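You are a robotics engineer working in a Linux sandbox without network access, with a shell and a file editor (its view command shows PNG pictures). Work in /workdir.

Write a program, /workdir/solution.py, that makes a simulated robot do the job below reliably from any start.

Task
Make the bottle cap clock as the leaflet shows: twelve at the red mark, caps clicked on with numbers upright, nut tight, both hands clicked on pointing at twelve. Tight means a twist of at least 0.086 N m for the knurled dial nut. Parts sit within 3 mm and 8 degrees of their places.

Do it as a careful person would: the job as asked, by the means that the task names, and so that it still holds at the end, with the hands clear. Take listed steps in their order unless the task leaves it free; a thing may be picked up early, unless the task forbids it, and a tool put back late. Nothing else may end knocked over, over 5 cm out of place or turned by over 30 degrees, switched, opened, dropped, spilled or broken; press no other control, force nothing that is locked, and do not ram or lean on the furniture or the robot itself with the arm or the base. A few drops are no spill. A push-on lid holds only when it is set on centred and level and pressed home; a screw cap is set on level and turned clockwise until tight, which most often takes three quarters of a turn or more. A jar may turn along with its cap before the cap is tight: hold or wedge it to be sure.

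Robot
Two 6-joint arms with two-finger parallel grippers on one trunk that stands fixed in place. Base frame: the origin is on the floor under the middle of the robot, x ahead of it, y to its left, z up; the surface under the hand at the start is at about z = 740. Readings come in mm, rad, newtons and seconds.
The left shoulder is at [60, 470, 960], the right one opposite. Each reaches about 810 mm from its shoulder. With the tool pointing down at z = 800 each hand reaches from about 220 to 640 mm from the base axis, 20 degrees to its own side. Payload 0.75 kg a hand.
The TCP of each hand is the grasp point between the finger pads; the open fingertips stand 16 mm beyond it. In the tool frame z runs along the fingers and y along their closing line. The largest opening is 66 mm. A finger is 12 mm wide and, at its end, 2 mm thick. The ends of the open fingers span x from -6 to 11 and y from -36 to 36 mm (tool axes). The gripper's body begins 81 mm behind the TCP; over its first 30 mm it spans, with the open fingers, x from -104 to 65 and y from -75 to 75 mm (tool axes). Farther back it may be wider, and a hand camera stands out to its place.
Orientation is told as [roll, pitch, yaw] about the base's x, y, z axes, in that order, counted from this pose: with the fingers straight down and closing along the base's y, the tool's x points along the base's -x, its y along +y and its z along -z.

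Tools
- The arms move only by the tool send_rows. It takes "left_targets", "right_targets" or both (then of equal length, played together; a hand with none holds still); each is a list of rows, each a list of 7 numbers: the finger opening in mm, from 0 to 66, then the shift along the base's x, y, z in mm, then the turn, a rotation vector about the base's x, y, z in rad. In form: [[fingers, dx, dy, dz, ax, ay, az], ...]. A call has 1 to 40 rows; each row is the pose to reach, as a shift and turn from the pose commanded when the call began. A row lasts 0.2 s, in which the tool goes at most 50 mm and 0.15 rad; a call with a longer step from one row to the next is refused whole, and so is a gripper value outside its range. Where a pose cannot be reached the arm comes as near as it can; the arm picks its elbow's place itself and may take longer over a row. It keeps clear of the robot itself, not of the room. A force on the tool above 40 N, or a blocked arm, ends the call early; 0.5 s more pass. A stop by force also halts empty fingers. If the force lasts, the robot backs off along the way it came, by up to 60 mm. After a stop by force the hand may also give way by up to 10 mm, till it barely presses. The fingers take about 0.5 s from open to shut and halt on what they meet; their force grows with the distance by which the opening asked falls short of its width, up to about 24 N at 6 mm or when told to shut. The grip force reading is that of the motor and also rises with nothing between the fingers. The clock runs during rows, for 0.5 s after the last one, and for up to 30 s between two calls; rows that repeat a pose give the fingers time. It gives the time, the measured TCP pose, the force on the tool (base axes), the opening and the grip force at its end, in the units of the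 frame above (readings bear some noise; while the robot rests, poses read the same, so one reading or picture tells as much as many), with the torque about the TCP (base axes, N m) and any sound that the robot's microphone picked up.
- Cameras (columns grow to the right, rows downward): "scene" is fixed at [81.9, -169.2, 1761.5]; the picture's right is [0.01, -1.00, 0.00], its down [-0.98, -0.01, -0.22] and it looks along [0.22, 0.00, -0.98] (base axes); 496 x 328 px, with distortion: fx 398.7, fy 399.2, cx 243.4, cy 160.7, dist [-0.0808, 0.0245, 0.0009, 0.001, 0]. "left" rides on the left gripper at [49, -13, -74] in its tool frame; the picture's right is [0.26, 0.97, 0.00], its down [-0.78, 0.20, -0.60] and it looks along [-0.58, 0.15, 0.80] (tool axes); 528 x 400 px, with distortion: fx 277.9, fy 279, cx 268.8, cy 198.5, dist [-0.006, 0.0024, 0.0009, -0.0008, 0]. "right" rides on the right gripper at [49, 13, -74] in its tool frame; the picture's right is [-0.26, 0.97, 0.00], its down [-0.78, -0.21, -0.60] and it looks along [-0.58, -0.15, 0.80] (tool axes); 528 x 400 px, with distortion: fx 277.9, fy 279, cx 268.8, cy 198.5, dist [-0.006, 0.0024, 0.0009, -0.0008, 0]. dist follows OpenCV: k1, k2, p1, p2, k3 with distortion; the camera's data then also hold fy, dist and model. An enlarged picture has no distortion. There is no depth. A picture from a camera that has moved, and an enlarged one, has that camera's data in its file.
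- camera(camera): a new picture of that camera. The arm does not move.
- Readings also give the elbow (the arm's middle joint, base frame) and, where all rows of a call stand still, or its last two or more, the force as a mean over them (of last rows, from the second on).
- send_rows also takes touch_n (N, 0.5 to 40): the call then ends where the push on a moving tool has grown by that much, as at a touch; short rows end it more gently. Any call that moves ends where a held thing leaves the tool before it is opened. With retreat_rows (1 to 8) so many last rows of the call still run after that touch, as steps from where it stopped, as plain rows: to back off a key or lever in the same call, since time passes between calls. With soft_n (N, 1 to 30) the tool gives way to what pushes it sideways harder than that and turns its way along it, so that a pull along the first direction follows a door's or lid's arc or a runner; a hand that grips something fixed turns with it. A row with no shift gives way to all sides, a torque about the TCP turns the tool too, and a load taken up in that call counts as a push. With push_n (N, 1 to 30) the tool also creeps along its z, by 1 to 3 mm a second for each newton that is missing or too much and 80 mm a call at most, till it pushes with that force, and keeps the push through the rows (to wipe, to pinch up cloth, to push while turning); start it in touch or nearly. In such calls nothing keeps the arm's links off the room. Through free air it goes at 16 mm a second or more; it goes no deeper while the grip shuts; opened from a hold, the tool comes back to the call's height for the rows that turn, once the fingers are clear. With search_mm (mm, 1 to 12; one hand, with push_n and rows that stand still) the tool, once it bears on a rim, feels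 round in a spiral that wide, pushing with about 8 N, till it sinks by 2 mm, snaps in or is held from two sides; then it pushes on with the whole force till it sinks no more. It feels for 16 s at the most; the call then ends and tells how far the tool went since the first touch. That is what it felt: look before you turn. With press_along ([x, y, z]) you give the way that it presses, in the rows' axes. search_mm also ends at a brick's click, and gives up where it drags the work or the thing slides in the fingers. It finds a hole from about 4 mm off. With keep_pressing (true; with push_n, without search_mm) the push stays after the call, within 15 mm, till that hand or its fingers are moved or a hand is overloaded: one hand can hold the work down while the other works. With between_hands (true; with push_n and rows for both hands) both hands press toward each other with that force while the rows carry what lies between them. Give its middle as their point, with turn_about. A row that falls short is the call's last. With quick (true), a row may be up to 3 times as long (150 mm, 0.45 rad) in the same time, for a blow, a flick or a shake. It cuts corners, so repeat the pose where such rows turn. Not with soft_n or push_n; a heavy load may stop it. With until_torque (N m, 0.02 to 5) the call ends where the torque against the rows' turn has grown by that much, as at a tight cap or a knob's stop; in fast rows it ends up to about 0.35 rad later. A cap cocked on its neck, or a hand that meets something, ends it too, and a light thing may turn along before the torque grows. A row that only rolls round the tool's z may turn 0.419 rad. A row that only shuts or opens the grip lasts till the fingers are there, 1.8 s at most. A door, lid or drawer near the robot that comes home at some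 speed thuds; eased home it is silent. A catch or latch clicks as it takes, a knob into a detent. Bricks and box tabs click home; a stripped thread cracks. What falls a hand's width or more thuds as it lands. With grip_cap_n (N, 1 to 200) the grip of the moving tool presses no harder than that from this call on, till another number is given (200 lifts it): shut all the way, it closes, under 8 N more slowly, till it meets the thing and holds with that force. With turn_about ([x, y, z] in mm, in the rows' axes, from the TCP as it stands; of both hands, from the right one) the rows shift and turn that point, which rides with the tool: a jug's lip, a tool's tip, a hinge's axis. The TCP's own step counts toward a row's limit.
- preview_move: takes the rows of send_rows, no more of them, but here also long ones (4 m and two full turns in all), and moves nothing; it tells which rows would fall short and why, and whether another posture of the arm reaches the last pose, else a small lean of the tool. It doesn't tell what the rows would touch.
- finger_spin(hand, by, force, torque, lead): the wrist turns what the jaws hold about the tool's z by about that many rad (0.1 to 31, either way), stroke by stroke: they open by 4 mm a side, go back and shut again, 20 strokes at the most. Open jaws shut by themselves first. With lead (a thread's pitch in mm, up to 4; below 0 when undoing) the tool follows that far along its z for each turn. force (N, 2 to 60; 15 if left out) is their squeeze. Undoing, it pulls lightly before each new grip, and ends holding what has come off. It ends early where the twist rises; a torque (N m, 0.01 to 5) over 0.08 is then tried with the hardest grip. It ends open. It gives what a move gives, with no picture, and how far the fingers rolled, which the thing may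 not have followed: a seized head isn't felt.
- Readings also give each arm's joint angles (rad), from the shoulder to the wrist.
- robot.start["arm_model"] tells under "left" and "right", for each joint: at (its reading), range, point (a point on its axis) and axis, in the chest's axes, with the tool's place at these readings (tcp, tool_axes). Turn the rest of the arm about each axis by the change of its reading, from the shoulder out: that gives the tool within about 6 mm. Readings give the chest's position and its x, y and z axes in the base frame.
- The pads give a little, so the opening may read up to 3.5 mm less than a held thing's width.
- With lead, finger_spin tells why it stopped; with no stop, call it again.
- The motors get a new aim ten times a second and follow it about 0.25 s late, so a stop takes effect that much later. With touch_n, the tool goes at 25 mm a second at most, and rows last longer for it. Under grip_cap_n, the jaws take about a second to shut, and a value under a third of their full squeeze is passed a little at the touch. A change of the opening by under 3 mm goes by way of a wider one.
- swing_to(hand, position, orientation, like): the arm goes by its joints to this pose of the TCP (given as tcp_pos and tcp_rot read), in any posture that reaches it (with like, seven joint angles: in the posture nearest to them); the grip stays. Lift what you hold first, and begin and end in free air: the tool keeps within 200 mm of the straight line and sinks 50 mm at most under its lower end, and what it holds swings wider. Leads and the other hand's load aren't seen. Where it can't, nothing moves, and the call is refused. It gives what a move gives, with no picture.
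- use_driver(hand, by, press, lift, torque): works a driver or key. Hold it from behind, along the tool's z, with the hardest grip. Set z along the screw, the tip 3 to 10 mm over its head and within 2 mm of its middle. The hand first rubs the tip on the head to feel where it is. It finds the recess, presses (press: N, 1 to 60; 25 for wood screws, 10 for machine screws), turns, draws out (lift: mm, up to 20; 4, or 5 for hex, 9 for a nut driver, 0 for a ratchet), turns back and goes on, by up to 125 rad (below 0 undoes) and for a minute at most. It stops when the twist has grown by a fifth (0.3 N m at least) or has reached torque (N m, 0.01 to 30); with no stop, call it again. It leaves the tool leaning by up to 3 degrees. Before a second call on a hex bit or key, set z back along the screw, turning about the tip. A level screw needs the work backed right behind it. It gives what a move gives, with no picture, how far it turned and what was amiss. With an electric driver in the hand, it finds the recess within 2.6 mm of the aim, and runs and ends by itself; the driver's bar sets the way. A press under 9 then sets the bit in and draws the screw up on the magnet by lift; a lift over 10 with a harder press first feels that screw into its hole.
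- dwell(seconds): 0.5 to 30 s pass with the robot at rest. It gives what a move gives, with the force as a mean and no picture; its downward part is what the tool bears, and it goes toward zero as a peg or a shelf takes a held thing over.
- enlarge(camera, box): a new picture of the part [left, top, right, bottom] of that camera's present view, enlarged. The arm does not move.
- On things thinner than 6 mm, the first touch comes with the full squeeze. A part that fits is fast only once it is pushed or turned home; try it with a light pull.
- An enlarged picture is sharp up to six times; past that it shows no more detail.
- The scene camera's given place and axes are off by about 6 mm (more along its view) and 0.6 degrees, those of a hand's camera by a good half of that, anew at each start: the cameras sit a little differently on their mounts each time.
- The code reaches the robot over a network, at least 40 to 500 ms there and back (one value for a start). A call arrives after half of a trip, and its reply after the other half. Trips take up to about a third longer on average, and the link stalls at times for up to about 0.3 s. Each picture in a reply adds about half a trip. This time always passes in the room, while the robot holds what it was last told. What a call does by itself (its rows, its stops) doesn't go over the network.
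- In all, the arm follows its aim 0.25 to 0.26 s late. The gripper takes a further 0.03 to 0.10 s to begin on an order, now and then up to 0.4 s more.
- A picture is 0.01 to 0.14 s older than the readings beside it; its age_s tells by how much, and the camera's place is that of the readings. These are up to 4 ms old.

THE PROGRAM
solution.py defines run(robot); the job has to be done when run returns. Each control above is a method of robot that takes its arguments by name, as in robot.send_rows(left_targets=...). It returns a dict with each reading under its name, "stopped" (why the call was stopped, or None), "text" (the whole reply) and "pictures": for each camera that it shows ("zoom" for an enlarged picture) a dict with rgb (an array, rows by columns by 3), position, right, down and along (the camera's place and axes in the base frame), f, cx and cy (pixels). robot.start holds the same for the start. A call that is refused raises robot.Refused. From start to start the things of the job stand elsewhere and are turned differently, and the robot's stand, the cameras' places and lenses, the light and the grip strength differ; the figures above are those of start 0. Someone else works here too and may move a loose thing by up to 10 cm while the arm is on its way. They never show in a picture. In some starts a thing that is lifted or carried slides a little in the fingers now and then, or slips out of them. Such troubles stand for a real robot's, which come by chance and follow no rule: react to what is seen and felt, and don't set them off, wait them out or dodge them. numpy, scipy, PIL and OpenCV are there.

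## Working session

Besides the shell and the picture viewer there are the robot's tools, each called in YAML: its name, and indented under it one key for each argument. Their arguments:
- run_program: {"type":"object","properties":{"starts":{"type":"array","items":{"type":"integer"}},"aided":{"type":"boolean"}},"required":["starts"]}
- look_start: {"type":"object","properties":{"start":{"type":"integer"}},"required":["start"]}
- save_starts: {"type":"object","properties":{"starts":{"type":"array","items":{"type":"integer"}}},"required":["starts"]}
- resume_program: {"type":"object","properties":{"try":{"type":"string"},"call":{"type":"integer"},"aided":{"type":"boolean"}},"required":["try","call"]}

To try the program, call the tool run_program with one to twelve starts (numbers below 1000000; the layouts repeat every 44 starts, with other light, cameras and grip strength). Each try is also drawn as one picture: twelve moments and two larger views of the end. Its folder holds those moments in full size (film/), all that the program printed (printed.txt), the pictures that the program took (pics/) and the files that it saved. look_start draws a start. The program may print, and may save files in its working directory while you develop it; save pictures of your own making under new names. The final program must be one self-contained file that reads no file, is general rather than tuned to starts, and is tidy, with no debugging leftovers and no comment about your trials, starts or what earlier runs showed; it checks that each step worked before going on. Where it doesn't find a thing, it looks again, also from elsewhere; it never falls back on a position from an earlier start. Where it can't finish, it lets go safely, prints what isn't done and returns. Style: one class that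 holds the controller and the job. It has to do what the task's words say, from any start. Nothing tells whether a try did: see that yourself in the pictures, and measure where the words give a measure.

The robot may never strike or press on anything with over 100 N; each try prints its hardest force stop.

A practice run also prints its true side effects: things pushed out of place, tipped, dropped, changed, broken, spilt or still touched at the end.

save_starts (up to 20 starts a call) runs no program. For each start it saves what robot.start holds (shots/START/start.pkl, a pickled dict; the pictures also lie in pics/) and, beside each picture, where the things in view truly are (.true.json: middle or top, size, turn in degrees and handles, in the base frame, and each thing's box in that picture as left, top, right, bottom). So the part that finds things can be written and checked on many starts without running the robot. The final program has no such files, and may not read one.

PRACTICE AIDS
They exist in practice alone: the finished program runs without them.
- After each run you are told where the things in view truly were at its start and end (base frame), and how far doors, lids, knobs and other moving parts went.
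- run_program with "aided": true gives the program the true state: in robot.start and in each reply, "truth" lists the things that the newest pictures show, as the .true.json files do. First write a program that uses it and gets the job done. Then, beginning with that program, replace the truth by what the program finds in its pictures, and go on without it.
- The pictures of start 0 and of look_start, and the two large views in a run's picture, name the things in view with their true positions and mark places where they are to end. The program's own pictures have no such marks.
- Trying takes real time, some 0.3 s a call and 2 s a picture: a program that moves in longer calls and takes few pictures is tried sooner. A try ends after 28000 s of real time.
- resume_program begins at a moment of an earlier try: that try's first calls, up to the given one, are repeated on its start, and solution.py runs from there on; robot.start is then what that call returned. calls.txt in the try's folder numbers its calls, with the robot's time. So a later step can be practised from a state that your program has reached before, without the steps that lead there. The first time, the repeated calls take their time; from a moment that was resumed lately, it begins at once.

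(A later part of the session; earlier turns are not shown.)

```bash
cd /workdir; cat src/70_steps.py; cat dev/chaos.py
```

```text
    # ---- the job

    def bring_dial(self, parts, reach=EASY_REACH, urgent=False):
        """Draws the dial to where it covers none of these parts and their seats are within a reach.

        Unless that is urgent, it has to gain much. For the hands it goes back toward its own place.
        True if the dial was moved.
        """
        dial, shoulders = self.dial(), np.array([arm.shoulder[:2] for arm in self.arms])
        here, gap, reach = dial[:2, 3], 16 + 16 * urgent, reach - 25 * urgent
        home, homing = here - self.drawn, 4 if parts[0].kind == "hand" and not urgent else 0.3
        lying = [part for part in self.parts if not part.done and part.pose is not None and not self.is_on_dial(part.pose)]
        solid = np.array([part.stand[:2, 3] for part in self.parts if part.stand is not None]
                         + [part.pose[:2, 3] for part in lying] + [here + 1000])
        wanted = [(place[:2], part.radius) for part in parts if any(part is other for other in lying)
                  for place in cylinders_of(part, part.pose, 0)[::3]]
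        for part in parts if urgent else []:
            if part.pose is None:
                way = (min(solid - here, key=size) if part.lost_at is None else part.lost_at[:2] - here) + 1e-6
                wanted.append((here + way * min(1, DIAL_RADIUS / size(way)), part.radius))

        def trouble(middle):
            excess = [max(DIAL_RADIUS + radius + gap - size(middle - place), 0) for place, radius in wanted]
            for part in parts:
                reaches = np.linalg.norm(middle + (dial[:3, :3] @ part.seat[:3, 3])[:2] - shoulders, axis=1)
                if not part.hour and any(part is other for other in lying):
                    reaches = reaches[np.linalg.norm(part.pose[:2, 3] - shoulders, axis=1).argmin()]
                excess.append(max(reaches.min() - reach, 0))
            return 3 * size(excess) + 0.1 * size(middle - here) + homing * max(size(middle - home) - 38, 0)

        def is_free(middle):
            distances = np.linalg.norm(np.linspace(here, middle, 6)[:, None] - solid, axis=2)
            return (size(middle - home) <= max(DIAL_LEEWAY + 20 * urgent, size(here - home))
                    and min(self.nearest_x, here[0]) <= middle[0] <= max(home[0], here[0])
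                    and (distances >= np.minimum(distances[0], STAND_GAP)).all())

        shifts = np.arange(-100, 101, 5)
        best = min(filter(is_free, (here + shift for shift in product(shifts, shifts))), key=trouble)
        debug('bring', here, best, trouble(here), trouble(best), urgent)
        return trouble(best) < trouble(here) - (5 if urgent else 40) and self.move_dial(best)

    def hand_over(self, part):
        """Lays a part on the dial's face, from where it is easier to carry on. False if that gains nothing."""
        dial, handy = self.dial(), self.has_room(part, part.pose, self.obstacles(part))
        targets = [(cost, place) for cost, place in self.room_on_dial(part)
                   if not handy or cost < self.lay_cost(part.pose) - 0.5]
        plan = targets and self.plan(part, targets, anywhere=True)
        if not plan:
            return False
        arm, grip, target = plan
        debug('hand over', part.name, arm.name, lean_of(grip @ pose(rotation=TOOL_DOWN)), np.degrees(yaw_of(target)))
        self.pick(arm, part, grip)
        self.find_dial([arm])
        self.set_down(arm, self.dial() @ invert(dial) @ target)
        return True

    def carry(self, part):
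        """Carries a part toward its seat. Gives its pose relative to the seat if it has been put there."""
        seats = [part.seat @ pose(rotation=about_z(k * np.pi / 6)) for k in range(12 if is_round(part) else 1)]
        plan = self.plan(part, [(0, self.dial() @ seat) for seat in seats])
        if plan is None:
            if part.hour and self.hand_over(part) or self.bring_dial([part], urgent=True) or self.hand_over(part):
                return None
            raise Setback(f"no arm can carry the {part.name} to its place")
        arm, grip, target = plan
        debug('plan', part.name, arm.name, lean_of(grip @ pose(rotation=TOOL_DOWN)), np.degrees(yaw_of(part.pose @ grip @ pose(rotation=TOOL_DOWN))))
        target = invert(self.dial()) @ target
        self.pick(arm, part, grip)
        self.put_on(arm, target)
        return self.misplacement(arm, part)

    def advance(self, part):
        """Takes the next steps with a part. True once it is seen, and heard or felt, to be fast in its place."""
        if self.reply["time"] > TIME_LIMIT:
            raise Setback("it takes too long")
        if not self.dial_known:
            self.find_dial()
        if part.pose is None:
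            self.survey([part], part.lost_at)
        if part.pose is None:
            self.bring_dial([part], urgent=True)
            raise Setback(f"the {part.name} is nowhere to be seen")
        if is_overturned(part.pose):
            self.turn_over(part)
            return False
        error = invert(self.dial() @ part.seat) @ part.pose
        if not is_near_seat(part, error) or part.presses >= 2 and not part.clicked:
            error = self.carry(part)
            if is_near_seat(part, error) and part.kind == "nut" and part.fell and error[2, 3] < 3:
                part.pose = part.pose @ FLIP     # it has slid past the thread
                return False
        if is_near_seat(part, error) and part.kind == "nut":
            self.tighten(part)
            return True
        if is_near_seat(part, error) and not is_fast(part, error):
            error = self.misplacement(self.press_home(part), part)
            if is_near_seat(part, error) and part.kind == "hand" and part.fell and part.presses >= 2 and not part.clicked:
                part.pose = part.pose @ FLIP     # it does not catch this way up
        return is_fast(part, error)

    def recover(self):
        """Empties the hands and lifts them after a setback."""
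        self.dial_known = False
        for arm in sorted(self.arms, key=self.holds):
            for _ in range(2):
                with suppress(Setback):
                    if self.holds(arm):
                        self.lay_aside(arm)
            if arm.part:
                self.lose(arm.part, apply(self.tool(arm), TIP))
                arm.part = None
            if not arm.parked:
                self.back_off(arm)

    def persist(self, step, *arguments):
        """Repeats a step until it tells that it is done, starting afresh after each setback."""
        reason = None
        for _ in range(14):
            try:
                if reason:
                    self.recover()
                reason = None
                if step(*arguments):
                    return
            except (Setback, self.robot.Refused) as setback:
                reason = Setback(setback)
                debug('SETBACK', setback)
        raise reason or Setback(f"the {self.in_work.name} does not stay in its place")

    def prepare(self):
        """Gets to know the arms' errors, the dial and the parts."""
        for arm in self.arms:
            self.park(arm)
        for arm in reversed(self.arms):
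            if not arm.calibrated:
                self.calibrate(arm)
        self.survey(self.parts)
        rows = sorted(part.pose[0, 3] for part in self.parts if part.hour and part.pose is not None)
        self.nearest_x = rows[2] + 8 if len(rows) > 8 else self.dial()[0, 3]
        return True

    def make_room(self, part):
        """Brings the dial to where the remaining parts of this kind are easy to put on."""
        if not self.dial_known:
            self.find_dial()
        self.bring_dial([other for other in self.parts if not other.done and other.kind == part.kind])
        return True

    def assemble(self, part):
        self.in_work = part
        self.persist(self.make_room, part)
        self.persist(self.advance, part)
        part.done = True

    def inspect(self):
        """Looks over the finished clock. A part that has left its place counts as not done."""
        self.dial_known = False
        self.find_dial()
        for part in self.parts:
            if part.hour or part is self.parts[-1]:
                arm = self.go_to_view(self.place_of(part)[:3, 3] - 25 * UP) if part.done else None
                if arm:
                    part.done = is_fast(part, self.misplacement(arm, part))
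        return True

    def withdraw(self):
        """Lets go of everything and takes both hands clear."""
        self.recover()
        for arm in self.arms:
            self.park(arm)
        return True

    def build(self):
        try:
            self.persist(self.prepare)
            for _ in range(2):
                if undone := [part for part in self.parts if not part.done]:
                    for part in undone:
                        self.assemble(part)
                    self.persist(self.inspect)
        except Setback as reason:
            print(f"Stopped, because {reason}.")
        with suppress(Setback):
            self.persist(self.withdraw)
        undone = [part.name for part in self.parts if not part.done]
        print(f"Not done: {', '.join(undone)}." if undone else "The clock is made.")


def run(robot):
    ClockBuilder(robot).build()

RNG=None; DROPS={}
_line_up=ClockBuilder.line_up
def _lu(c,arm,target):
    part=arm.part
    if DROPS.get(part.name,0)>0:
        DROPS[part.name]-=1
        goal=c.dial()@target@invert(arm.held); c.rise(arm); arm.parked=False
        path=c.path(arm,[c.lifted(goal)],150); k=int(RNG.uniform(0.05,0.95)*len(path))
        debug('CHAOS',part.name,k,len(path))
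        if k: c.follow(arm,path[:k])
        p,arm.part=arm.part,None
        c.follow(arm,path[k:k+3],arm.width+8); arm.part=p
        c.set_fingers(arm,0)
    return _line_up(c,arm,target)
ClockBuilder.line_up=_lu
_survey=ClockBuilder.survey
def _sv(c,parts,near=None):
    _survey(c,parts,near)
    if near is not None:
        key=parts[0].name.split()[0]
        debug('  truth',[t for t in (SPY.truth or []) if key in str(t.get('name')) and key!='cap'])
ClockBuilder.survey=_sv
class Enough(BaseException): pass
_send=ClockBuilder.send
def _sd(c,*a,**k):
    if SPY.t>CAP_T: raise Enough()
    return _send(c,*a,**k)
ClockBuilder.send=_sd
_aside=ClockBuilder.lay_aside
def _as(c,arm):
    if FORCE: arm.part.fell=True
    _aside(c,arm)
ClockBuilder.lay_aside=_as
FORCE=False; CAP_T=1700; CAPS=False
def truth_of(c,p):
    r=c.robot.camera(camera='scene'); key=p.name.split()[0] if p.kind=='hand' else ' '+p.name
    debug('  truth',[(t['centre'],t['yaw'],t['tilt']) for t in r.get('truth',[]) if key in t['name']])
def body(c,rb):
    global RNG,FORCE
    n=int(os.getcwd().split('start')[-1].split('_')[0]); RNG=np.random.default_rng(n)
    try:
        c.persist(c.prepare)
        for p in c.parts[0 if CAPS else 12:]:
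            if n%2 and p.kind in('nut','hand') and not CAPS:
                c.in_work=p; c.persist(c.make_room,p); p.pose=p.pose@FLIP; FORCE=True
                try: c.turn_over(p)
                except Setback as e: debug('SETBACK forced',e); c.recover()
                FORCE=False; p.fell=True; truth_of(c,p)
            elif not p.hour: DROPS[p.name]=1 if CAPS else 0 if n%2 else 2
            try: c.assemble(p); debug('END',p.name,'done') if not p.hour else 0
            except Setback as e:
                debug('END',p.name,'FAILED',e)
                with suppress(Setback): c.recover()
            if not p.hour: truth_of(c,p)
        c.persist(c.withdraw)
    except Enough: debug('END','time')
LOUD=('END',)
```

```bash
cd /workdir; cat src/50_ctl.py; cat dev/dbg.py
```

```text
# ------------------------------------------------------- controller and job

FIRST_LOOK = (440, -50, 775)                             # where the dial's face is looked for first
STIFFNESS = np.array([240, 240, 240, 70, 80, 40]) * 1e3  # N mm per rad
SAG = 2500 / STIFFNESS                                   # rad per unit of weight_on_joints
DEAD_BAND = np.array([5, 10, 6, 3.5, 3, 4.5]) * 1e-3     # friction, as an angle of the command
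ROW_SHIFT, ROW_TURN = 45.0, 0.14
CLEAR = 40                                               # height over the face for moving about
VIEW_POINT = np.array([-14.0, 0, 105])                   # well in sight, in the tool's frame

EASY_REACH, UPRIGHT_REACH = 645, 570                     # from a shoulder, leaning a little or not at all
DIAL_LEEWAY = 85                                         # how far the dial may be drawn from its place
STAND_GAP = 125                                          # from its middle to what its feet must not meet
MAT, POST_TOP = -26, -12.5                               # the mat and a waiting part's top, from the face
MEETING = (400, 0, 960)                                  # where one hand passes a cap to the other
PRESS_OPENING = 9                                        # fingertips this far apart clear the pin
NUT_POINT = np.array([3, 0, TOUCH_Z])                    # the nut's axis between the fingertips
STROKE = 2.6                                             # the wrist rolls this far to either side
TIGHT, NUT_TWIST = 0.086, 0.125                          # N m: what is asked for, and what is aimed at
NUT_RISE = 0.24                                          # N m more for each rad past its seat
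LEANS = (0, 0.15, -0.15, 0.3, -0.3, 0.4, 0.5, 0.6, 0.7, 0.8)
PLAYS = (9, 4.5)                                         # the fingers open so much wider than a part
TIME_LIMIT = 4500                                        # s, after which no further step is begun
LIKENESS = {"cap": 0.6, "washer": 0.58, "nut": 0.58, "hand": 0.45}  # a match worth a closer look

# The estimate holds 18 errors an arm (joint zeros, sag under weight, camera mount) and the dial.
ARM_ERRORS = np.array([0.035] * 6 + [0.001, 0.01, 0.02, 0.02, 0.02, 0.001] + [4] * 3 + [0.006] * 3)
DIAL, DIAL_PLACE = slice(36, 40), [36, 37, 39]


class Setback(Exception):
    """A step did not work out; it may be tried again after a new look."""


class ClockBuilder:
    def __init__(self, robot):
        self.robot = robot
        start = robot.start
        self.arms = [make_arm(name, start["arm_model"][name], np.array(start["chest position"]))
                     for name in ("left", "right")]
        self.estimate = np.r_[np.zeros(36), FIRST_LOOK, 0]
        self.covariance = np.diag(np.r_[ARM_ERRORS, ARM_ERRORS, 100, 100, 3, 1] ** 2)
        self.parts = make_parts()
        self.pin = new_part("dial's pin", "pin", 1.7, 6, 5, 21.5 * UP, (0, 0, 0))
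        self.in_work, self.surveys = self.parts[0], 0
        self.dial_known, self.drawn, self.nearest_x = False, np.zeros(2), None
        self.take_readings(start)
        for index, arm in enumerate(self.arms):
            arm.errors = slice(18 * index, 18 * index + 18)
            arm.lens = make_view(start["pictures"][arm.name])
            arm.command = forward(arm, arm.q)[0]
            arm.nominal_mount = invert(arm.command) @ arm.lens.pose
            arm.bias, arm.band = np.zeros(6), DEAD_BAND.copy()
            arm.opening, arm.in_step, arm.parked, arm.calibrated, arm.sights = 66.0, False, False, False, []
            arm.part = arm.held = arm.taken_from = None

    # ---- readings and the arms' true poses

    def take_readings(self, reply):
        """Sharpens the noisy joint angles with the tool's pose, and listens for a part's click."""
        self.reply = reply
        for line in reply.get("text", "").splitlines():
            if line.startswith("heard") and ("snap" in line or "pop" in line):
                self.in_work.clicked = line.rfind("snap") > line.rfind("pop")
        for arm in self.arms:
            q = np.array(reply[f"{arm.name}_joint angles"])[TURNING_JOINTS] * arm.signs
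            tool = forward(arm, q)[0]
            rotation = Rotation.from_euler("xyz", reply[f"{arm.name}_tcp_rot"]).as_matrix() @ TOOL_DOWN
            weights = np.array([10] * 3 + [1500] * 3)
            error = np.r_[reply[f"{arm.name}_tcp_pos"] - tool[:3, 3], turn_vector(rotation @ tool[:3, :3].T)]
            slope = jacobian(arm, q) * weights[:, None]
            arm.q = q + np.linalg.solve(slope.T @ slope + 1e6 * np.eye(6), slope.T @ (error * weights))
            arm.width = reply[f"{arm.name}_gripper_width"]
        return reply

    def joint_errors(self, arm, q, estimate=None):
        errors = (self.estimate if estimate is None else estimate)[arm.errors]
        return errors[:6] + errors[6:12] * weight_on_joints(arm, q)

    def tool(self, arm, q=None, estimate=None):
        """Where the tool truly is at these joint readings."""
        q = arm.q if q is None else q
        return forward(arm, q + self.joint_errors(arm, q, estimate))[0]

    def mount(self, arm, estimate=None):
        """The camera's pose in the tool's frame."""
        return arm.nominal_mount @ nudge((self.estimate if estimate is None else estimate)[arm.errors][12:])

    def dial(self, estimate=None):
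        x, y, z, yaw = (self.estimate if estimate is None else estimate)[DIAL]
        return pose([x, y, z], about_z(yaw))

    def joints_for(self, arm, tool):
        """The joint readings at which the tool truly has this pose, or None."""
        q = backward(arm, tool)
        return None if q is None else q - self.joint_errors(arm, q)

    def strain(self, arm, tool):
        """How near a pose is to the arm's limits: 0 is at ease, from 1 on it is not to be used."""
        q = self.joints_for(arm, tool)
        if q is None:
            return np.inf
        return max(0, (q[1] - 0.95) / 0.17, (0.9 - q[2]) / 0.35, (q[2] - 2.3) / 0.3, (0.55 - q[4]) / 0.3,
                   (q[4] - 1.8) / 0.3, (abs(q[3]) - 0.8) / 0.6, (abs(q[5]) - 2.2) / 0.6)

    def learn(self, misfit, noise):
        """Corrects the estimate so that `misfit`, a function of it, comes to zero."""
        x = self.estimate
        for _ in range(3):
            error, slope = slopes(misfit, x, 1e-5)
            gain = self.covariance @ slope.T @ np.linalg.inv(slope @ self.covariance @ slope.T + noise)
            x = self.estimate - gain @ (error + slope @ (self.estimate - x))
        self.estimate = x
        self.covariance = self.covariance - gain @ slope @ self.covariance

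    # ---- moving

    def aim(self, arm, q):
        """The joint command that holds the arm at these readings against its weight."""
        return q + arm.bias - SAG * weight_on_joints(arm, q)

    def load(self, arm, force, point):
        """How far the joint commands must lie beyond a contact to press on it with a force."""
        return jacobian(arm, arm.q, point)[:3].T @ force / STIFFNESS

    def send(self, arm, commands, opening=None, **options):
        """Plays joint commands, one a row; steps that are too long are split."""
        if opening is not None:
            arm.opening = float(np.clip(opening, 0, 66))
        poses, last = [], arm.command
        for q in commands:
            goal = forward(arm, np.clip(q, arm.limits[:, 0] + 0.005, arm.limits[:, 1] - 0.005))[0]
            step = np.r_[goal[:3, 3] - last[:3, 3], turn_vector(goal[:3, :3] @ last[:3, :3].T)]
            count = int(max(size(step[:3]) / ROW_SHIFT, size(step[3:]) / ROW_TURN)) + 1
            poses += [pose(last[:3, 3] + step[:3] * k / count, turn(step[3:] * k / count) @ last[:3, :3])
                      for k in range(1, count + 1)]
            last = goal
        for first in range(0, len(poses), 40):
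            batch = poses[first:first + 40]
            rows = [[arm.opening, *(goal[:3, 3] - arm.command[:3, 3]).tolist(),
                     *turn_vector(goal[:3, :3] @ arm.command[:3, :3].T).tolist()] for goal in batch]
            reply = self.take_readings(self.robot.send_rows(**{f"{arm.name}_targets": rows}, **options))
            arm.command = batch[-1]
            if reply["stopped"] or "out of reach" in reply["text"]:
                self.lose_step(arm)
                raise Setback(reply["stopped"] or f"the {arm.name} arm fell short")
            if arm.part and not self.holds(arm):
                raise Setback(f"the {arm.part.name} is no longer between the fingers")

    def holds(self, arm):
        return arm.part is not None and arm.width > width_at(arm.part, invert(arm.held)) / 2

    def lose_step(self, arm):
        """Notes that the robot has changed the arm's command by itself."""
        arm.command, arm.in_step = forward(arm, self.aim(arm, arm.q))[0], False

    def get_in_step(self, arm):
        """Gives the arm an absolute command, so that the shifts of later rows are exact. In free air."""
        arm.bias[:] = 0
        tool = forward(arm, self.aim(arm, arm.q))[0]
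        like = np.zeros(7)
        like[TURNING_JOINTS] = arm.q * arm.signs
        angles = Rotation.from_matrix(tool[:3, :3] @ TOOL_DOWN).as_euler("xyz")
        with suppress(self.robot.Refused):
            self.take_readings(self.robot.swing_to(hand=arm.name, position=tool[:3, 3].tolist(),
                                                   orientation=angles.tolist(), like=like.tolist()))
            arm.command, arm.in_step = tool, True

    def path(self, arm, goals, speed):
        """Joint readings along straight lines through tool poses, one a row, easing in and out."""
        path = [arm.q]
        for goal in goals:
            first, last = path[-1], self.joints_for(arm, goal)
            if last is None:
                raise Setback(f"the {arm.name} arm cannot reach {goal[:3, 3].round()}")
            start = self.tool(arm, first)[:3, 3]
            count = int(max(size(goal[:3, 3] - start) / (0.2 * speed), np.abs(last - first).max() / 0.1)) + 2
            for share in np.arange(1, count + 1) / count:
                share -= 0.5 * np.sin(2 * np.pi * share) / (2 * np.pi)
                q = first + (last - first) * share
                on_line = self.joints_for(arm, pose(start + (goal[:3, 3] - start) * share, self.tool(arm, q)[:3, :3]))
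                path.append(q if on_line is None or np.abs(on_line - q).max() > 0.5 else on_line)
        return np.array(path[1:])

    def follow(self, arm, path, opening=None, free=True):
        """Follows joint readings, leading each joint by its friction; in free air it learns from the miss."""
        start = arm.q
        steps = np.diff(np.vstack([start, path]), axis=0)
        lead = np.clip(steps * len(path) / 0.0015, -1, 1)
        commands = [self.aim(arm, q) + way * arm.band for q, way in zip(path, lead)]
        self.send(arm, commands + [commands[-1], self.aim(arm, path[-1])], opening)
        if free:
            miss, travel = path[-1] - arm.q, np.abs(path[-1] - start)
            stuck = np.abs(arm.q - start) < 0.0007
            miss = np.clip(miss + stuck * lead[-1] * 0.0015, -0.012, 0.012) * (travel > 0.0012)
            arm.bias += miss * np.where(travel > 0.03, 0.5, 0.3)
            arm.band = np.clip(arm.band + 0.15 * miss * lead[-1], 0.3 * DEAD_BAND, 2.2 * DEAD_BAND)

    def glide(self, arm, *goals, speed=150, opening=None, free=True):
        self.follow(arm, self.path(arm, goals, speed), opening, free)

    def lifted(self, tool):
        """A tool pose raised, if need be, so that the fingertips pass over the clock."""
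        return raised(tool, max(0, self.dial()[2, 3] + CLEAR - apply(tool, TIP)[2]))

    def travel(self, arm, goal, opening=None):
        """Goes up, across and down to a tool pose, after the other arm has made room."""
        for other in self.arms:
            if other is not arm and not other.parked:
                self.park(other)
        self.rise(arm)
        arm.parked = False
        over = self.lifted(goal)
        self.glide(arm, *([over, goal] if over[2, 3] > goal[2, 3] + 1 else [goal]), opening=opening)

    def rise(self, arm):
        tool = self.tool(arm)
        if self.lifted(tool)[2, 3] > tool[2, 3] + 4:
            self.glide(arm, self.lifted(tool), speed=80, free=False)
        if not arm.in_step:
            self.get_in_step(arm)

    def park(self, arm):
        self.rise(arm)
        self.glide(arm, tool_pose([340, 400 * arm.side, 920], 0, 0, TIP))
        arm.parked = True

    def settle(self, arm, goal, point, across, upward, axes=np.eye(3)):
        """Brings a point of the tool within `across` and `upward` of where a tool pose has it, as far as may be.

        The shoulder and elbow move in coarse jerks, so the wrist alone does the last millimetres.
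        """
        into_axes = np.kron(np.eye(2), axes.T)
        for _ in range(12):
            twist = turn_vector(goal[:3, :3] @ self.tool(arm)[:3, :3].T)
            error = into_axes @ np.r_[-self.gap(arm, goal, point), twist]
            coarse = abs(error[2]) > upward or size(error[:2]) > 3 or size(error[3:5]) > 0.025
            if not coarse and size(error[:2]) < across and abs(error[5]) < 0.02:
                return
            weights = np.array([1, 1, 1 if coarse else 0.1, 60, 60, 60])
            moving = np.array([coarse] * 3 + [True] * 3)
            for _ in range(2):
                slope = into_axes @ jacobian(arm, arm.q, point) * weights[:, None] * moving
                step = np.linalg.solve(slope.T @ slope + 400 * np.eye(6), slope.T @ (error * weights))
                moving &= np.abs(step) > [0.002, 0.001, 0.003, 0.0005, 0.0005, 0.008]
            self.follow(arm, np.array([arm.q + step * moving]))
        debug('  unsettled', self.gap(arm, goal, point))

    def gap(self, arm, goal, point):
        """How far a point of the tool is from where a tool pose has it."""
        return apply(self.tool(arm), point) - apply(goal, point)

    def set_fingers(self, arm, opening, down=0):
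        """Opens or shuts the fingers, bearing down with a force meanwhile."""
        rows = 3 + int(abs(opening - arm.width) / 45)
        self.send(arm, [self.aim(arm, arm.q) + self.load(arm, -down * UP, TIP)] * rows, opening)

    # ---- looking

    def look(self, arm, points=None, margin=0):
        """A picture of the hand's camera, enlarged to some points and a margin if they are given."""
        if points is None:
            picture = self.robot.camera(camera=arm.name)["pictures"][arm.name]
        else:
            points = apply(invert(self.tool(arm) @ self.mount(arm)), points)
            pixels, shape = project(arm.lens, points), arm.lens.shape
            span = np.ptp(pixels, axis=0) + 2 * margin * arm.lens.focal / max(points[:, 2].min(), 20)
            half = np.clip((span / shape).max(), 1 / 6, 1) * shape / 2
            middle = np.clip((pixels.min(0) + pixels.max(0)) / 2, half, shape - half)
            box = np.round(np.r_[middle - half, middle + half]).astype(int).tolist()
            picture = self.robot.enlarge(camera=arm.name, box=box)["pictures"]["zoom"]
        view = make_view(picture)
        q = backward(arm, view.pose @ invert(arm.nominal_mount))
        if q is not None and np.abs(q - arm.q).max() < 0.05:
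            arm.q = q
        view.q = arm.q
        hide_fingers(view, self.mount(arm), arm.width)
        return view

    def camera(self, arm, view, estimate=None):
        """Where the hand's camera truly was for a picture."""
        return self.tool(arm, view.q, estimate) @ self.mount(arm, estimate)

    def learn_from_fingers(self, arm):
        """Finds where the camera sits on the hand from its own fingertips. Over the bright dial."""
        view = self.look(arm, apply(self.tool(arm), [TIP]), arm.width / 2 + 6)
        view.hidden *= 0
        edge = finger_edge(arm.width)
        fit = fit_outline(view, invert(self.mount(arm)), lambda eye: [edge], [3, 3, 3, 1e-3, 1e-3, 1e-3],
                          (30, 16, 8, 4, 2, 2), TIP)
        if fit.share < 0.6:
            return False
        seen = apply(fit.frame, TIP)
        self.learn(lambda estimate: apply(self.mount(arm, estimate), seen) - TIP, np.eye(3) * 0.25 ** 2)
        return True

    def dial_misfit(self, arm, view, frame, estimate=None):
        """How far the dial of the estimate lies from a frame fitted in a picture, near the fingertips."""
        pivot = apply(invert(frame) @ invert(self.mount(arm)), TIP)
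        gap = invert(frame) @ invert(self.camera(arm, view, estimate)) @ self.dial(estimate)
        return np.r_[apply(gap, pivot) - pivot, turn_vector(gap[:3, :3])]

    def see_dial(self, arm):
        """Fits the dial in a new picture and learns from it. Gives its pose as seen from here, or None."""
        view = self.look(arm)
        if arm.part:
            hide(view, apply(invert(self.mount(arm)) @ arm.held, 1.1 * hull_of(arm.part)))
        bare = [part.hour for part in self.parts if part.hour and not part.done]
        expected = invert(self.camera(arm, view)) @ self.dial()
        pivot = apply(invert(self.dial()) @ self.tool(arm), TIP)
        spread, least = ([4, 4, 0.5, 0.004, 0.004, 0.03], 30) if arm.calibrated else ([5, 5, 5, 0.03, 0.03, 0.03], 100)
        fit = self.dial_known and fit_outline(view, expected, dial_outline(bare), spread, (10, 8, 6, 4, 3, 2, 2), pivot)
        if not (fit and is_dial(fit, least)):
            if fit: debug('dial?', fit.counts, view=view, arm=arm, fit=fit)
            under = invert(self.camera(arm, view)) @ pose([*apply(self.tool(arm), VIEW_POINT)[:2], self.dial()[2, 3]])
            tilts = [(0, 0)] if arm.calibrated else product((0, 0.06, -0.06, 0.12, -0.12), (0, 0.08, -0.08))
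            fit = seek_dial(view, [nudge([0, 0, 0, *tilt, 0]) @ under for tilt in tilts], bare)
            if fit is None or fit.hits < least:
                debug('no dial', view=view, arm=arm)
                return None

        def misfit(estimate):
            return self.dial_misfit(arm, view, fit.frame, estimate)

        if arm.calibrated:
            self.covariance[DIAL_PLACE, DIAL_PLACE] += 0.7 ** 2, 0.7 ** 2, 0.004 ** 2
        noise = np.diag(np.array([0.4] * 3 + [0.002] * 3) ** 2) * max(1, 250 / fit.hits)
        error, slope = slopes(misfit, self.estimate, 1e-5)
        surprise = error @ np.linalg.solve(slope @ self.covariance @ slope.T + noise, error)
        if surprise > 25 or self.covariance[DIAL, DIAL][0, 0] > 50 ** 2:
            debug('dial moved', (self.camera(arm, view) @ fit.frame)[:3, 3] - self.dial()[:3, 3], np.degrees(yaw_of(self.camera(arm, view) @ fit.frame)), fit.counts)
            self.shift_dial(self.camera(arm, view) @ fit.frame)
        self.learn(misfit, noise)
        self.dial_known = True
        if not arm.calibrated:
            arm.sights.append((view, fit.frame))
        return self.camera(arm, view) @ fit.frame

    def shift_dial(self, where):
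        """Takes a new pose of the dial into the estimate, together with the loose parts that lie on it."""
        before = self.dial()
        riding = [part for part in self.parts if part.pose is not None and self.is_on_dial(part.pose)]
        self.estimate[DIAL_PLACE] = *where[:2, 3], yaw_of(where)
        self.covariance[DIAL_PLACE, DIAL_PLACE] += 100 ** 2, 100 ** 2, 1
        for part in riding:
            part.pose = self.dial() @ invert(before) @ part.pose

    def is_on_dial(self, where):
        offset = where[:3, 3] - self.dial()[:3, 3]
        return size(offset[:2]) < DIAL_RADIUS and offset[2] > -5


import pickle, time as _time, os
np.set_printoptions(precision=2,suppress=True,linewidth=200)
LOUD=('SETBACK','END'); LOG=[]; SPY=None; OUT=open('trace.txt','w',buffering=1)
def say(*a,loud=False):
    print(*a,file=OUT)
    if loud: print(*a)
def debug(tag,*a,view=None,arm=None,part=None,fit=None,**kw):
    if tag is not None: say(f'{SPY.t:.0f}s #{SPY.n}',tag,*[round(float(x),2) if isinstance(x,float) else x for x in a],loud=tag in LOUD)
    if view is not None:
        c=SPY.c; pic=dict(SPY.pic); pic['rgb']=cv2.imencode('.png',pic['rgb'])[1]
        LOG.append(dict(tag=tag or ('part' if part else 'survey'),n=SPY.n,pic=pic,C=c.camera(arm,view),mount=c.mount(arm),D=c.dial(),width=arm.width,arm=arm.name,name=part and part.name,F=fit and fit.frame,counts=fit and fit.counts,**kw))
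class Spy:
    def __init__(s,rb): s.rb=rb; s.start=rb.start; s.Refused=rb.Refused; s.n=0; s.pic=None; s.t=0; s.truth=None; s.replies=[]; s.c=None
    def __getattr__(s,name):
        def call(**kw):
            r=getattr(s.rb,name)(**kw); s.n+=1; s.t=r.get('time',s.t)
            if r.get('pictures'): s.pic=list(r['pictures'].values())[0]
            if r.get('truth'): s.truth=r['truth']
            s.replies.append((name,{k:v for k,v in kw.items()},{k:v for k,v in r.items() if k not in('pictures','truth')}))
            ex=[l for l in r['text'].split('\n') if not l.startswith(('left_','right_','chest','time','taken','stops so far')) and 'joints allow' not in l and 'of its own' not in l]
            if (ex or r['stopped']): say(f'  [{s.n}] {name}',ex)
            return r
        return call
def snapshot(c):
    d={k:v for k,v in c.__dict__.items() if k not in('robot','reply')}; outs=[p.outline for p in c.parts]
    for p in c.parts: p.outline=None
    pickle.dump(d,open(f'state_{SPY.n}.pkl','wb'))
    for p,o in zip(c.parts,outs): p.outline=o
def restore(rb,run,n):
    c=ClockBuilder.__new__(ClockBuilder); c.__dict__.update(pickle.load(open(f'/workdir/runs/{run}/state_{n}.pkl','rb'))); c.robot=rb; rb.n=n
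    for p,f in zip(c.parts,make_parts()):
        for k,v in f.__dict__.items():
            if k not in('pose','done','stand','lost_at','presses','clicked'): setattr(p,k,v)
    c.pin.heights=(0,0,0)
    return c
_assemble=ClockBuilder.assemble
def _asm(c,part):
    snapshot(c); debug('=====',part.name); _assemble(c,part)
ClockBuilder.assemble=_asm
RESUME=None
def run(robot):
    global SPY
    SPY=rb=Spy(robot); rb.c=c=restore(rb,*RESUME) if RESUME else ClockBuilder(rb)
    try: body(c,rb)
    finally: pickle.dump(LOG,open('log.pkl','wb')); pickle.dump(rb.replies,open('replies.pkl','wb'))
```

```bash
cd /workdir; for s in 133 55 47; do echo "== $s"; grep -n "END\|SETBACK\|hand over\|turn over\|bring\|truth\|plan " runs/023_start$s/trace.txt | sed -n '/END hour/,$p' | cut -c1-200 | head -24; done
```

```text
== 133
271:1317s #647 END hour hand done
272:1317s #648   truth [([461.0, -81.0, 787.0], -93.0, 0)]
273:1317s #648 bring [447.03 -75.41] [452.03 -80.41] 27.32 0.71 False
275:1317s #648 turn over minute hand right
290:1425s #699   truth [([410.0, -52.0, 777.0], 162.0, 178)]
292:1425s #699 bring [447.33 -74.91] [452.33 -79.91] 27.32 0.71 False
293:1425s #699 plan minute hand right 0.0 46.41
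296:1438s #703 SETBACK the minute hand has tipped
297:1446s #708 bring [447.76 -75.48] [452.76 -80.48] 2.05 0.71 True
298:1446s #708 SETBACK no arm can carry the minute hand to its place
299:1454s #711 bring [447.93 -75.62] [452.93 -80.62] 2.05 0.71 True
300:1454s #711 SETBACK no arm can carry the minute hand to its place
301:1462s #714 bring [447.94 -75.6 ] [452.94 -80.6 ] 2.05 0.71 True
302:1462s #714 SETBACK no arm can carry the minute hand to its place
303:1469s #717 bring [447.84 -75.65] [452.84 -80.65] 2.05 0.71 True
304:1469s #717 SETBACK no arm can carry the minute hand to its place
305:1476s #720 bring [447.78 -75.67] [452.78 -80.67] 2.05 0.71 True
306:1476s #720 SETBACK no arm can carry the minute hand to its place
307:1483s #723 bring [447.82 -75.7 ] [452.82 -80.7 ] 2.05 0.71 True
308:1483s #723 SETBACK no arm can carry the minute hand to its place
309:1491s #726 bring [447.78 -75.72] [452.78 -80.72] 2.05 0.71 True
310:1491s #726 SETBACK no arm can carry the minute hand to its place
311:1498s #729 bring [447.85 -75.68] [452.85 -80.68] 2.05 0.71 True
312:1498s #729 SETBACK no arm can carry the minute hand to its place
== 55
280:1111s #617 END hour hand done
281:1111s #618   truth [([403.0, -108.0, 787.0], -94.0, 0)]
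282:1111s #618 bring [ 390.16 -107.33] [ 390.16 -117.33] 29.43 1.0 False
284:1111s #618 turn over minute hand right
298:1191s #659   truth [([353.0, -77.0, 777.0], 160.0, 178)]
300:1191s #659 bring [ 390.91 -106.97] [ 390.91 -116.97] 29.43 1.0 False
301:1191s #659 plan minute hand right 0.0 44.37
308:1229s #682 SETBACK stopped in row 3 (right hand): the force on the tool passed its limit at 41 N (the readings are from after the stop); the commanded pose is now the measured one
310:1237s #688 bring [ 391.11 -107.06] [ 396.11 -112.06] 2.21 0.92 True
311:1237s #688 SETBACK no arm can carry the minute hand to its place
312:1244s #691 bring [ 391.32 -107.06] [ 396.32 -112.06] 2.21 0.92 True
313:1244s #691 SETBACK no arm can carry the minute hand to its place
314:1250s #694 bring [ 391.34 -107.18] [ 396.34 -112.18] 2.21 0.92 True
315:1250s #694 SETBACK no arm can carry the minute hand to its place
316:1257s #697 bring [ 391.39 -107.11] [ 396.39 -112.11] 2.21 0.92 True
317:1257s #697 SETBACK no arm can carry the minute hand to its place
318:1263s #700 bring [ 391.41 -107.32] [ 396.41 -112.32] 2.21 0.92 True
319:1263s #700 SETBACK no arm can carry the minute hand to its place
320:1270s #703 bring [ 391.33 -107.17] [ 396.33 -112.17] 2.21 0.92 True
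321:1270s #703 SETBACK no arm can carry the minute hand to its place
322:1276s #706 bring [ 391.27 -107.19] [ 396.27 -112.19] 2.21 0.92 True
323:1276s #706 SETBACK no arm can carry the minute hand to its place
324:1282s #709 bring [ 391.5  -107.19] [ 396.5  -112.19] 2.21 0.92 True
325:1282s #709 SETBACK no arm can carry the minute hand to its place
== 47
290:1418s #724 END hour hand done
291:1418s #725   truth [([473.0, -69.0, 787.0], -73.0, 0)]
292:1418s #725 bring [449.62 -74.04] [449.62 -69.04] 7.65 0.5 False
294:1418s #725 turn over minute hand right
308:1513s #770   truth [([415.0, -63.0, 777.0], -177.0, 178)]
310:1513s #770 bring [449.28 -73.84] [449.28 -68.84] 7.65 0.5 False
311:1513s #770 plan minute hand right 0.0 67.39
314:1524s #774 SETBACK the minute hand has tipped
315:1533s #779 bring [449.44 -73.75] [449.44 -68.75] 0.57 0.5 True
316:1533s #779 hand over minute hand right 0.15 18.55
326:1587s #811 SETBACK the fingers did not close well on the minute hand
327:1596s #816 bring [449.76 -73.58] [449.76 -68.58] 0.57 0.5 True
328:1596s #816 SETBACK no arm can carry the minute hand to its place
329:1603s #819 bring [449.68 -73.56] [449.68 -68.56] 0.57 0.5 True
330:1603s #819 SETBACK no arm can carry the minute hand to its place
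331:1611s #822 bring [449.94 -73.6 ] [449.94 -68.6 ] 0.57 0.5 True
332:1611s #822 SETBACK no arm can carry the minute hand to its place
333:1618s #825 bring [449.83 -73.57] [449.83 -68.57] 0.57 0.5 True
334:1618s #825 SETBACK no arm can carry the minute hand to its place
335:1626s #828 bring [449.82 -73.54] [449.82 -68.54] 0.57 0.5 True
336:1626s #828 SETBACK no arm can carry the minute hand to its place
337:1634s #831 bring [449.78 -73.59] [449.78 -68.59] 0.57 0.5 True
338:1634s #831 SETBACK no arm can carry the minute hand to its place
339:1642s #834 bring [449.81 -73.48] [449.81 -68.48] 0.57 0.5 True
```

```bash
cd /workdir; sed -n 273,299p runs/023_start133/trace.txt | cut -c1-220; echo; sed -n 298,312p runs/023_start55/trace.txt | cut -c1-220; echo; sed -n 308,328p runs/023_start47/trace.txt | cut -c1-220
```

```text
1317s #648 bring [447.03 -75.41] [452.03 -80.41] 27.32 0.71 False
1317s #648   meeting 0.76
1317s #648 turn over minute hand right
1326s #651   seen 22 [ 0.55  0.28 -2.01] 3.13
1331s #654   seen 0 [-1.09  0.02  2.53] 3.09
1336s #657   at grip [-0.38 -0.06 -0.32]
1338s #658   width 14.6
1340s #660   held 14.6 True [ 0.08 -0.59  0.47] [ 0.21 -0.97 -0.38]
1357s #664   off [ 2.71 -2.8   1.32]
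1360s #666   off [ 2.67 -2.68  1.2 ]
1369s #672   off False
1373s #674   width 10.2
1397s #681   held 10.2 True [ 1.45  0.79 -0.08] [-0.46  0.   -1.2 ]
1416s #693   unsettled [-1.43  1.16 -1.19]
1418s #694    down [0.66 0.87 2.74]
1420s #695    down [ 1.26 -0.56  2.79]
1422s #696    down [ 1.57 -1.09  2.57]
1425s #699   truth [([410.0, -52.0, 777.0], 162.0, 178)]
1425s #699 ===== minute hand
1425s #699 bring [447.33 -74.91] [452.33 -79.91] 27.32 0.71 False
1425s #699 plan minute hand right 0.0 46.41
1438s #703   sides 0.79 0.72
1438s #703   seen 22 [ 1.92  1.83 -2.62] 0.24
1438s #703 SETBACK the minute hand has tipped
1446s #708 bring [447.76 -75.48] [452.76 -80.48] 2.05 0.71 True
1446s #708 SETBACK no arm can carry the minute hand to its place
1454s #711 bring [447.93 -75.62] [452.93 -80.62] 2.05 0.71 True

1191s #659   truth [([353.0, -77.0, 777.0], 160.0, 178)]
1191s #659 ===== minute hand
1191s #659 bring [ 390.91 -106.97] [ 390.91 -116.97] 29.43 1.0 False
1191s #659 plan minute hand right 0.0 44.37
1203s #663   sides 0.72 0.67
1203s #663   seen 22 [ 3.21  3.03 -5.36] 0.18
1224s #678   unsettled [0.63 3.36 5.44]
1224s #679   sides 0.64 None
1224s #679   seen 0 [ 0.45 -0.05  1.26] 0.17
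  [682] send_rows ['stopped in row 3 (right hand): the force on the tool passed its limit at 41 N (the readings are from after the stop); the commanded pose is now the measured one']
1229s #682 SETBACK stopped in row 3 (right hand): the force on the tool passed its limit at 41 N (the readings are from after the stop); the commanded pose is now the measured one
  [683] send_rows ['heard: pop']
1237s #688 bring [ 391.11 -107.06] [ 396.11 -112.06] 2.21 0.92 True
1237s #688 SETBACK no arm can carry the minute hand to its place
1244s #691 bring [ 391.32 -107.06] [ 396.32 -112.06] 2.21 0.92 True

1513s #770   truth [([415.0, -63.0, 777.0], -177.0, 178)]
1513s #770 ===== minute hand
1513s #770 bring [449.28 -73.84] [449.28 -68.84] 7.65 0.5 False
1513s #770 plan minute hand right 0.0 67.39
1524s #774   sides 0.67 None
1524s #774   seen 22 [ 0.61  0.74 -1.92] 0.21
1524s #774 SETBACK the minute hand has tipped
1533s #779 bring [449.44 -73.75] [449.44 -68.75] 0.57 0.5 True
1533s #779 hand over minute hand right 0.15 18.55
1540s #781   sides 0.81 0.78
1540s #781   seen 22 [ 0.03 -0.03 -0.93] 0.25
1564s #796   unsettled [0.58 1.53 1.74]
1564s #797   sides 0.72 0.67
1564s #797   seen 0 [ 0.58  0.13 -0.53] 0.31
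1584s #809   unsettled [0.45 2.29 2.52]
1584s #809   at grip [0.09 2.22 3.67]
1585s #810   touch [0.39 2.15 3.64]
1587s #811   width 0.0
1587s #811 SETBACK the fingers did not close well on the minute hand
1596s #816 bring [449.76 -73.58] [449.76 -68.58] 0.57 0.5 True
1596s #816 SETBACK no arm can carry the minute hand to its place
```

```bash
cd /workdir; cat dev/show.py; python3 dev/show.py 023_start133 4 500 699-712
```

```text
import sys; sys.path.insert(0,'/workdir'); sys.path.insert(0,'/workdir/dev')
from t2 import *
def load(run):
    log=[e for e in pickle.load(open(f'runs/{run}/log.pkl','rb')) if 'pic' in e]
    for e in log:
        if e['pic']['rgb'].ndim<3: e['pic']['rgb']=cv2.imdecode(e['pic']['rgb'],1)
    return log
def view_of(e):
    v=make_view(e['pic']); hide_fingers(v,e['mount'],e['width']); return v
if __name__=='__main__':
    log=load(sys.argv[1]); sel=sys.argv[4:]; ims=[]
    for i,e in enumerate(log):
        rng=[s for s in sel if '-' in s]
        if sel and not(e['tag'] in sel or str(e.get('name')) in sel or str(e['n']) in sel or any(int(s.split('-')[0])<=e['n']<=int(s.split('-')[1]) for s in rng)): continue
        im=draw(e['pic'],view_of(e),part_of(e['name']),e['F']) if e.get('F') is not None and e.get('name') else e['pic']['rgb'][::-1,::-1,::-1].copy()
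        cv2.putText(im,f"{e['n']} {e['tag']} {e.get('name')}",(4,22),0,.8,(0,255,0),2); ims.append(im)
    mont(ims,int(sys.argv[2]),w=int(sys.argv[3]))
```

View /workdir/v/a.png

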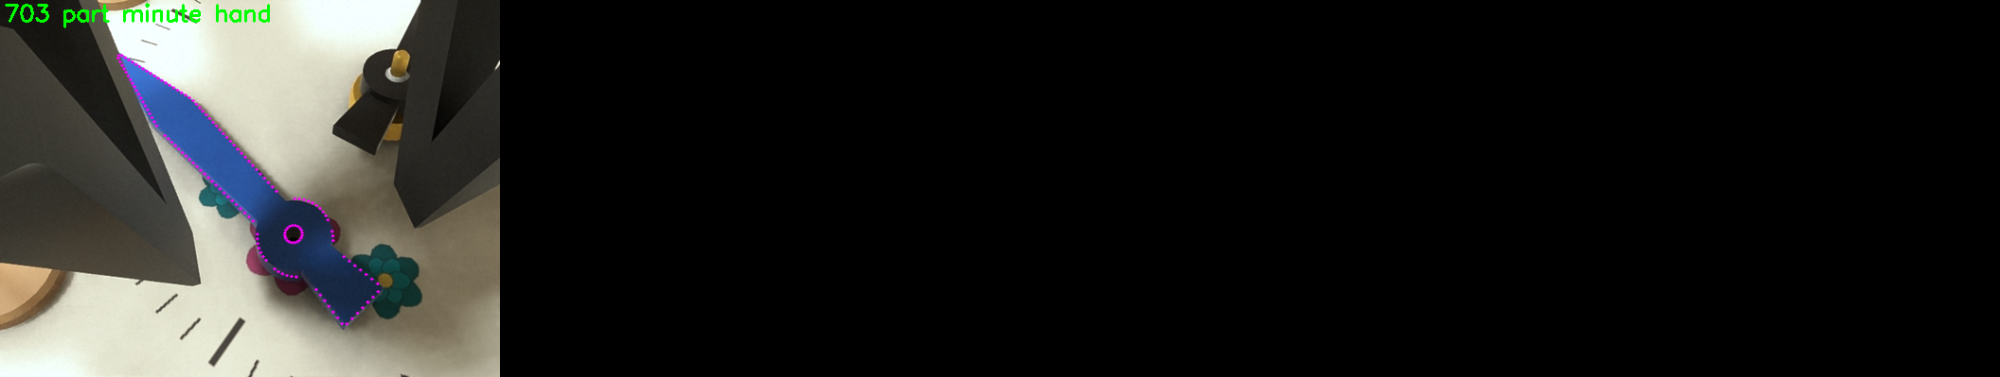

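```bash
cd /workdir; cat dev/t19.py; sed -n 1,30p dev/t2.py; sed -n '/^def fit_outline/,/^def match_outline/p' src/20_vision.py; sed -n '/^def prism/,/^def /p' src/20_vision.py
```

```text
# upright or overturned hand
import sys; sys.path.insert(0,'/workdir/dev')
from show import *
import glob
ims=[]
for run in sys.argv[1:]:
  for e in load(run):
    if 'hand' in str(e.get('name')) and e.get('expected') is not None and (e.get('F') is not None or e['tag']=='part'):
        p=part_of(e['name']); v=view_of(e); F=e['F'] if e.get('F') is not None else invert(e['C'])@e['expected']
        out=[]
        for way in (np.eye(4),FLIP):
            best=best_of([fit_part(v,p,F@way,(2,2,.1)),seek_part(v,p,F@way,4,.1,(2,2,.1))])
            out.append(best)
        if any(out): print(run,e['n'],e['tag'],p.name,f'{F[2,3]:.0f}',*[(f'{o.share:.2f} {o.counts} l{lean_of(e["C"]@o.frame):.2f}' if o else None) for o in out],'<<<<' if (out[1] and (not out[0] or out[1].share>out[0].share)) else '',sep=' | ')
import sys; sys.path.insert(0,'/workdir')
import pickle,time
from solution import *
from mont import mont
np.set_printoptions(precision=2,suppress=True,linewidth=200)
def draw(pic,v,part,F):
    im=pic['rgb'][...,::-1].copy()
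    for ed in part.outline(invert(F)[:3,3]):
        for px in project(v,apply(F,ed[0])): cv2.circle(im,tuple(np.round(px*16).astype(int)),16,(255,0,255),-1,cv2.LINE_AA,4)
    return im[::-1,::-1].copy()
parts=make_parts()
def part_of(n): return [p for p in parts if p.hour==n or p.name.split()[0]==n or p.name==n][0]
if __name__=='__main__':
  for s in range(0,46):
    st=pickle.load(open(f'shots/{s}/start.pkl','rb'))
    for n in('left','right'):
        a=make_arm(n,st['arm_model'][n],np.array(st['chest position'])); q=np.array(st[f'{n}_joint angles'])[TURNING_JOINTS]*a.signs
        e=size(forward(a,q)[0][:3,3]-st[f'{n}_tcp_pos'])
        if e>1: print('fk',s,n,e,a.crook)
  log=pickle.load(open('runs/011_start15/log.pkl','rb')); ims=[]
  for i,e in enumerate(log):
    if e['tag']=='shaft': continue
    v=make_view(e['pic']); v.hidden=finger_mask(v,e['mount'],e['width']); p=part_of(e['name']); t=time.time()
    L=invert(e['C'])@pose([*e['p'][:2],763]); f=seek_part(v,p,L,35 if p.kind=='hand' else 15); t=time.time()-t
    oth=[o.name for o in parts if o is not p and o.colour==p.colour and seek_part(v,o,L,15)]
    if f: W=e['C']@f.frame; print(i,p.name,W[:3,3],round(np.degrees(yaw_of(W)),1),f.counts,round(t,2),oth); ims.append(draw(e['pic'],v,p,f.frame))
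    else: print(i,p.name,'MISS')
  mont(ims[7:14:2]+ims[-11:-3],4,w=480)
def fit_outline(view, frame, outline, spread, reaches, pivot=(0, 0, 0), close=0.8):
    """Moves a thing's frame (in the camera's frame) until its outline lies on the picture.

    `outline` is a function of the camera's place in the thing's frame. `spread` tells how far
    the thing may shift and turn about `pivot`, in its own axes. The result holds the frame, the
    share and number of points within `close` pixels of an edge, and the covariance left.
    """
    spread, x = np.asarray(spread, float), np.zeros(6)

    def moved(six):
        return frame @ pose(pivot) @ nudge(six * spread) @ pose(-np.asarray(pivot, float))

    for reach in reaches:
        edges = outline(invert(moved(x))[:3, 3])
        parts = [(edge[0], *find_edges(view, moved(x), edge, reach)) for edge in edges]
        points, pixels, across, seen, found = (np.concatenate(column) for column in zip(*parts))
        points, pixels, across = points[found], pixels[found], across[found]

        def misfit(six):
            return ((project(view, apply(moved(six), points)) - pixels) * across).sum(1)

        scale = max(0.4 * reach, close)
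        for _ in range(3):
            errors, slope = slopes(misfit, x, 1e-4)
            weights = 1 / (1 + (errors / scale) ** 2) ** 2 / scale ** 2
            normal = slope.T @ (slope * weights[:, None]) + np.eye(6)
            x = x - np.linalg.solve(normal, slope.T @ (weights * errors) + x)
    hits = np.zeros(len(seen), bool)
    hits[found] = np.abs(misfit(x)) < close
    groups = np.split(np.arange(len(seen)), np.cumsum([len(edge[0]) for edge in edges])[:-1])
    return SimpleNamespace(
        frame=moved(x), hits=int(hits.sum()), share=hits.sum() / max(seen.sum(), 1),
        counts=[(int(hits[g].sum()), int(seen[g].sum())) for g in groups],
        covariance=np.linalg.inv(normal) * np.outer(spread, spread))


def match_outline(view, frame, outline, reach, step, yaws, count, least=0.15):
def prism(eye, points, normals, low, high):
    """The silhouette of an upright prism: seen from above, its foot on the near side and its top on the far one."""
    near = ((eye - points) * normals).sum(1) > 0
    return np.c_[points[:, :2], np.where(near == (eye[2] > 0), low, high)], normals


def cylinder(eye, radius, low, high, count, middle=(0, 0)):
```

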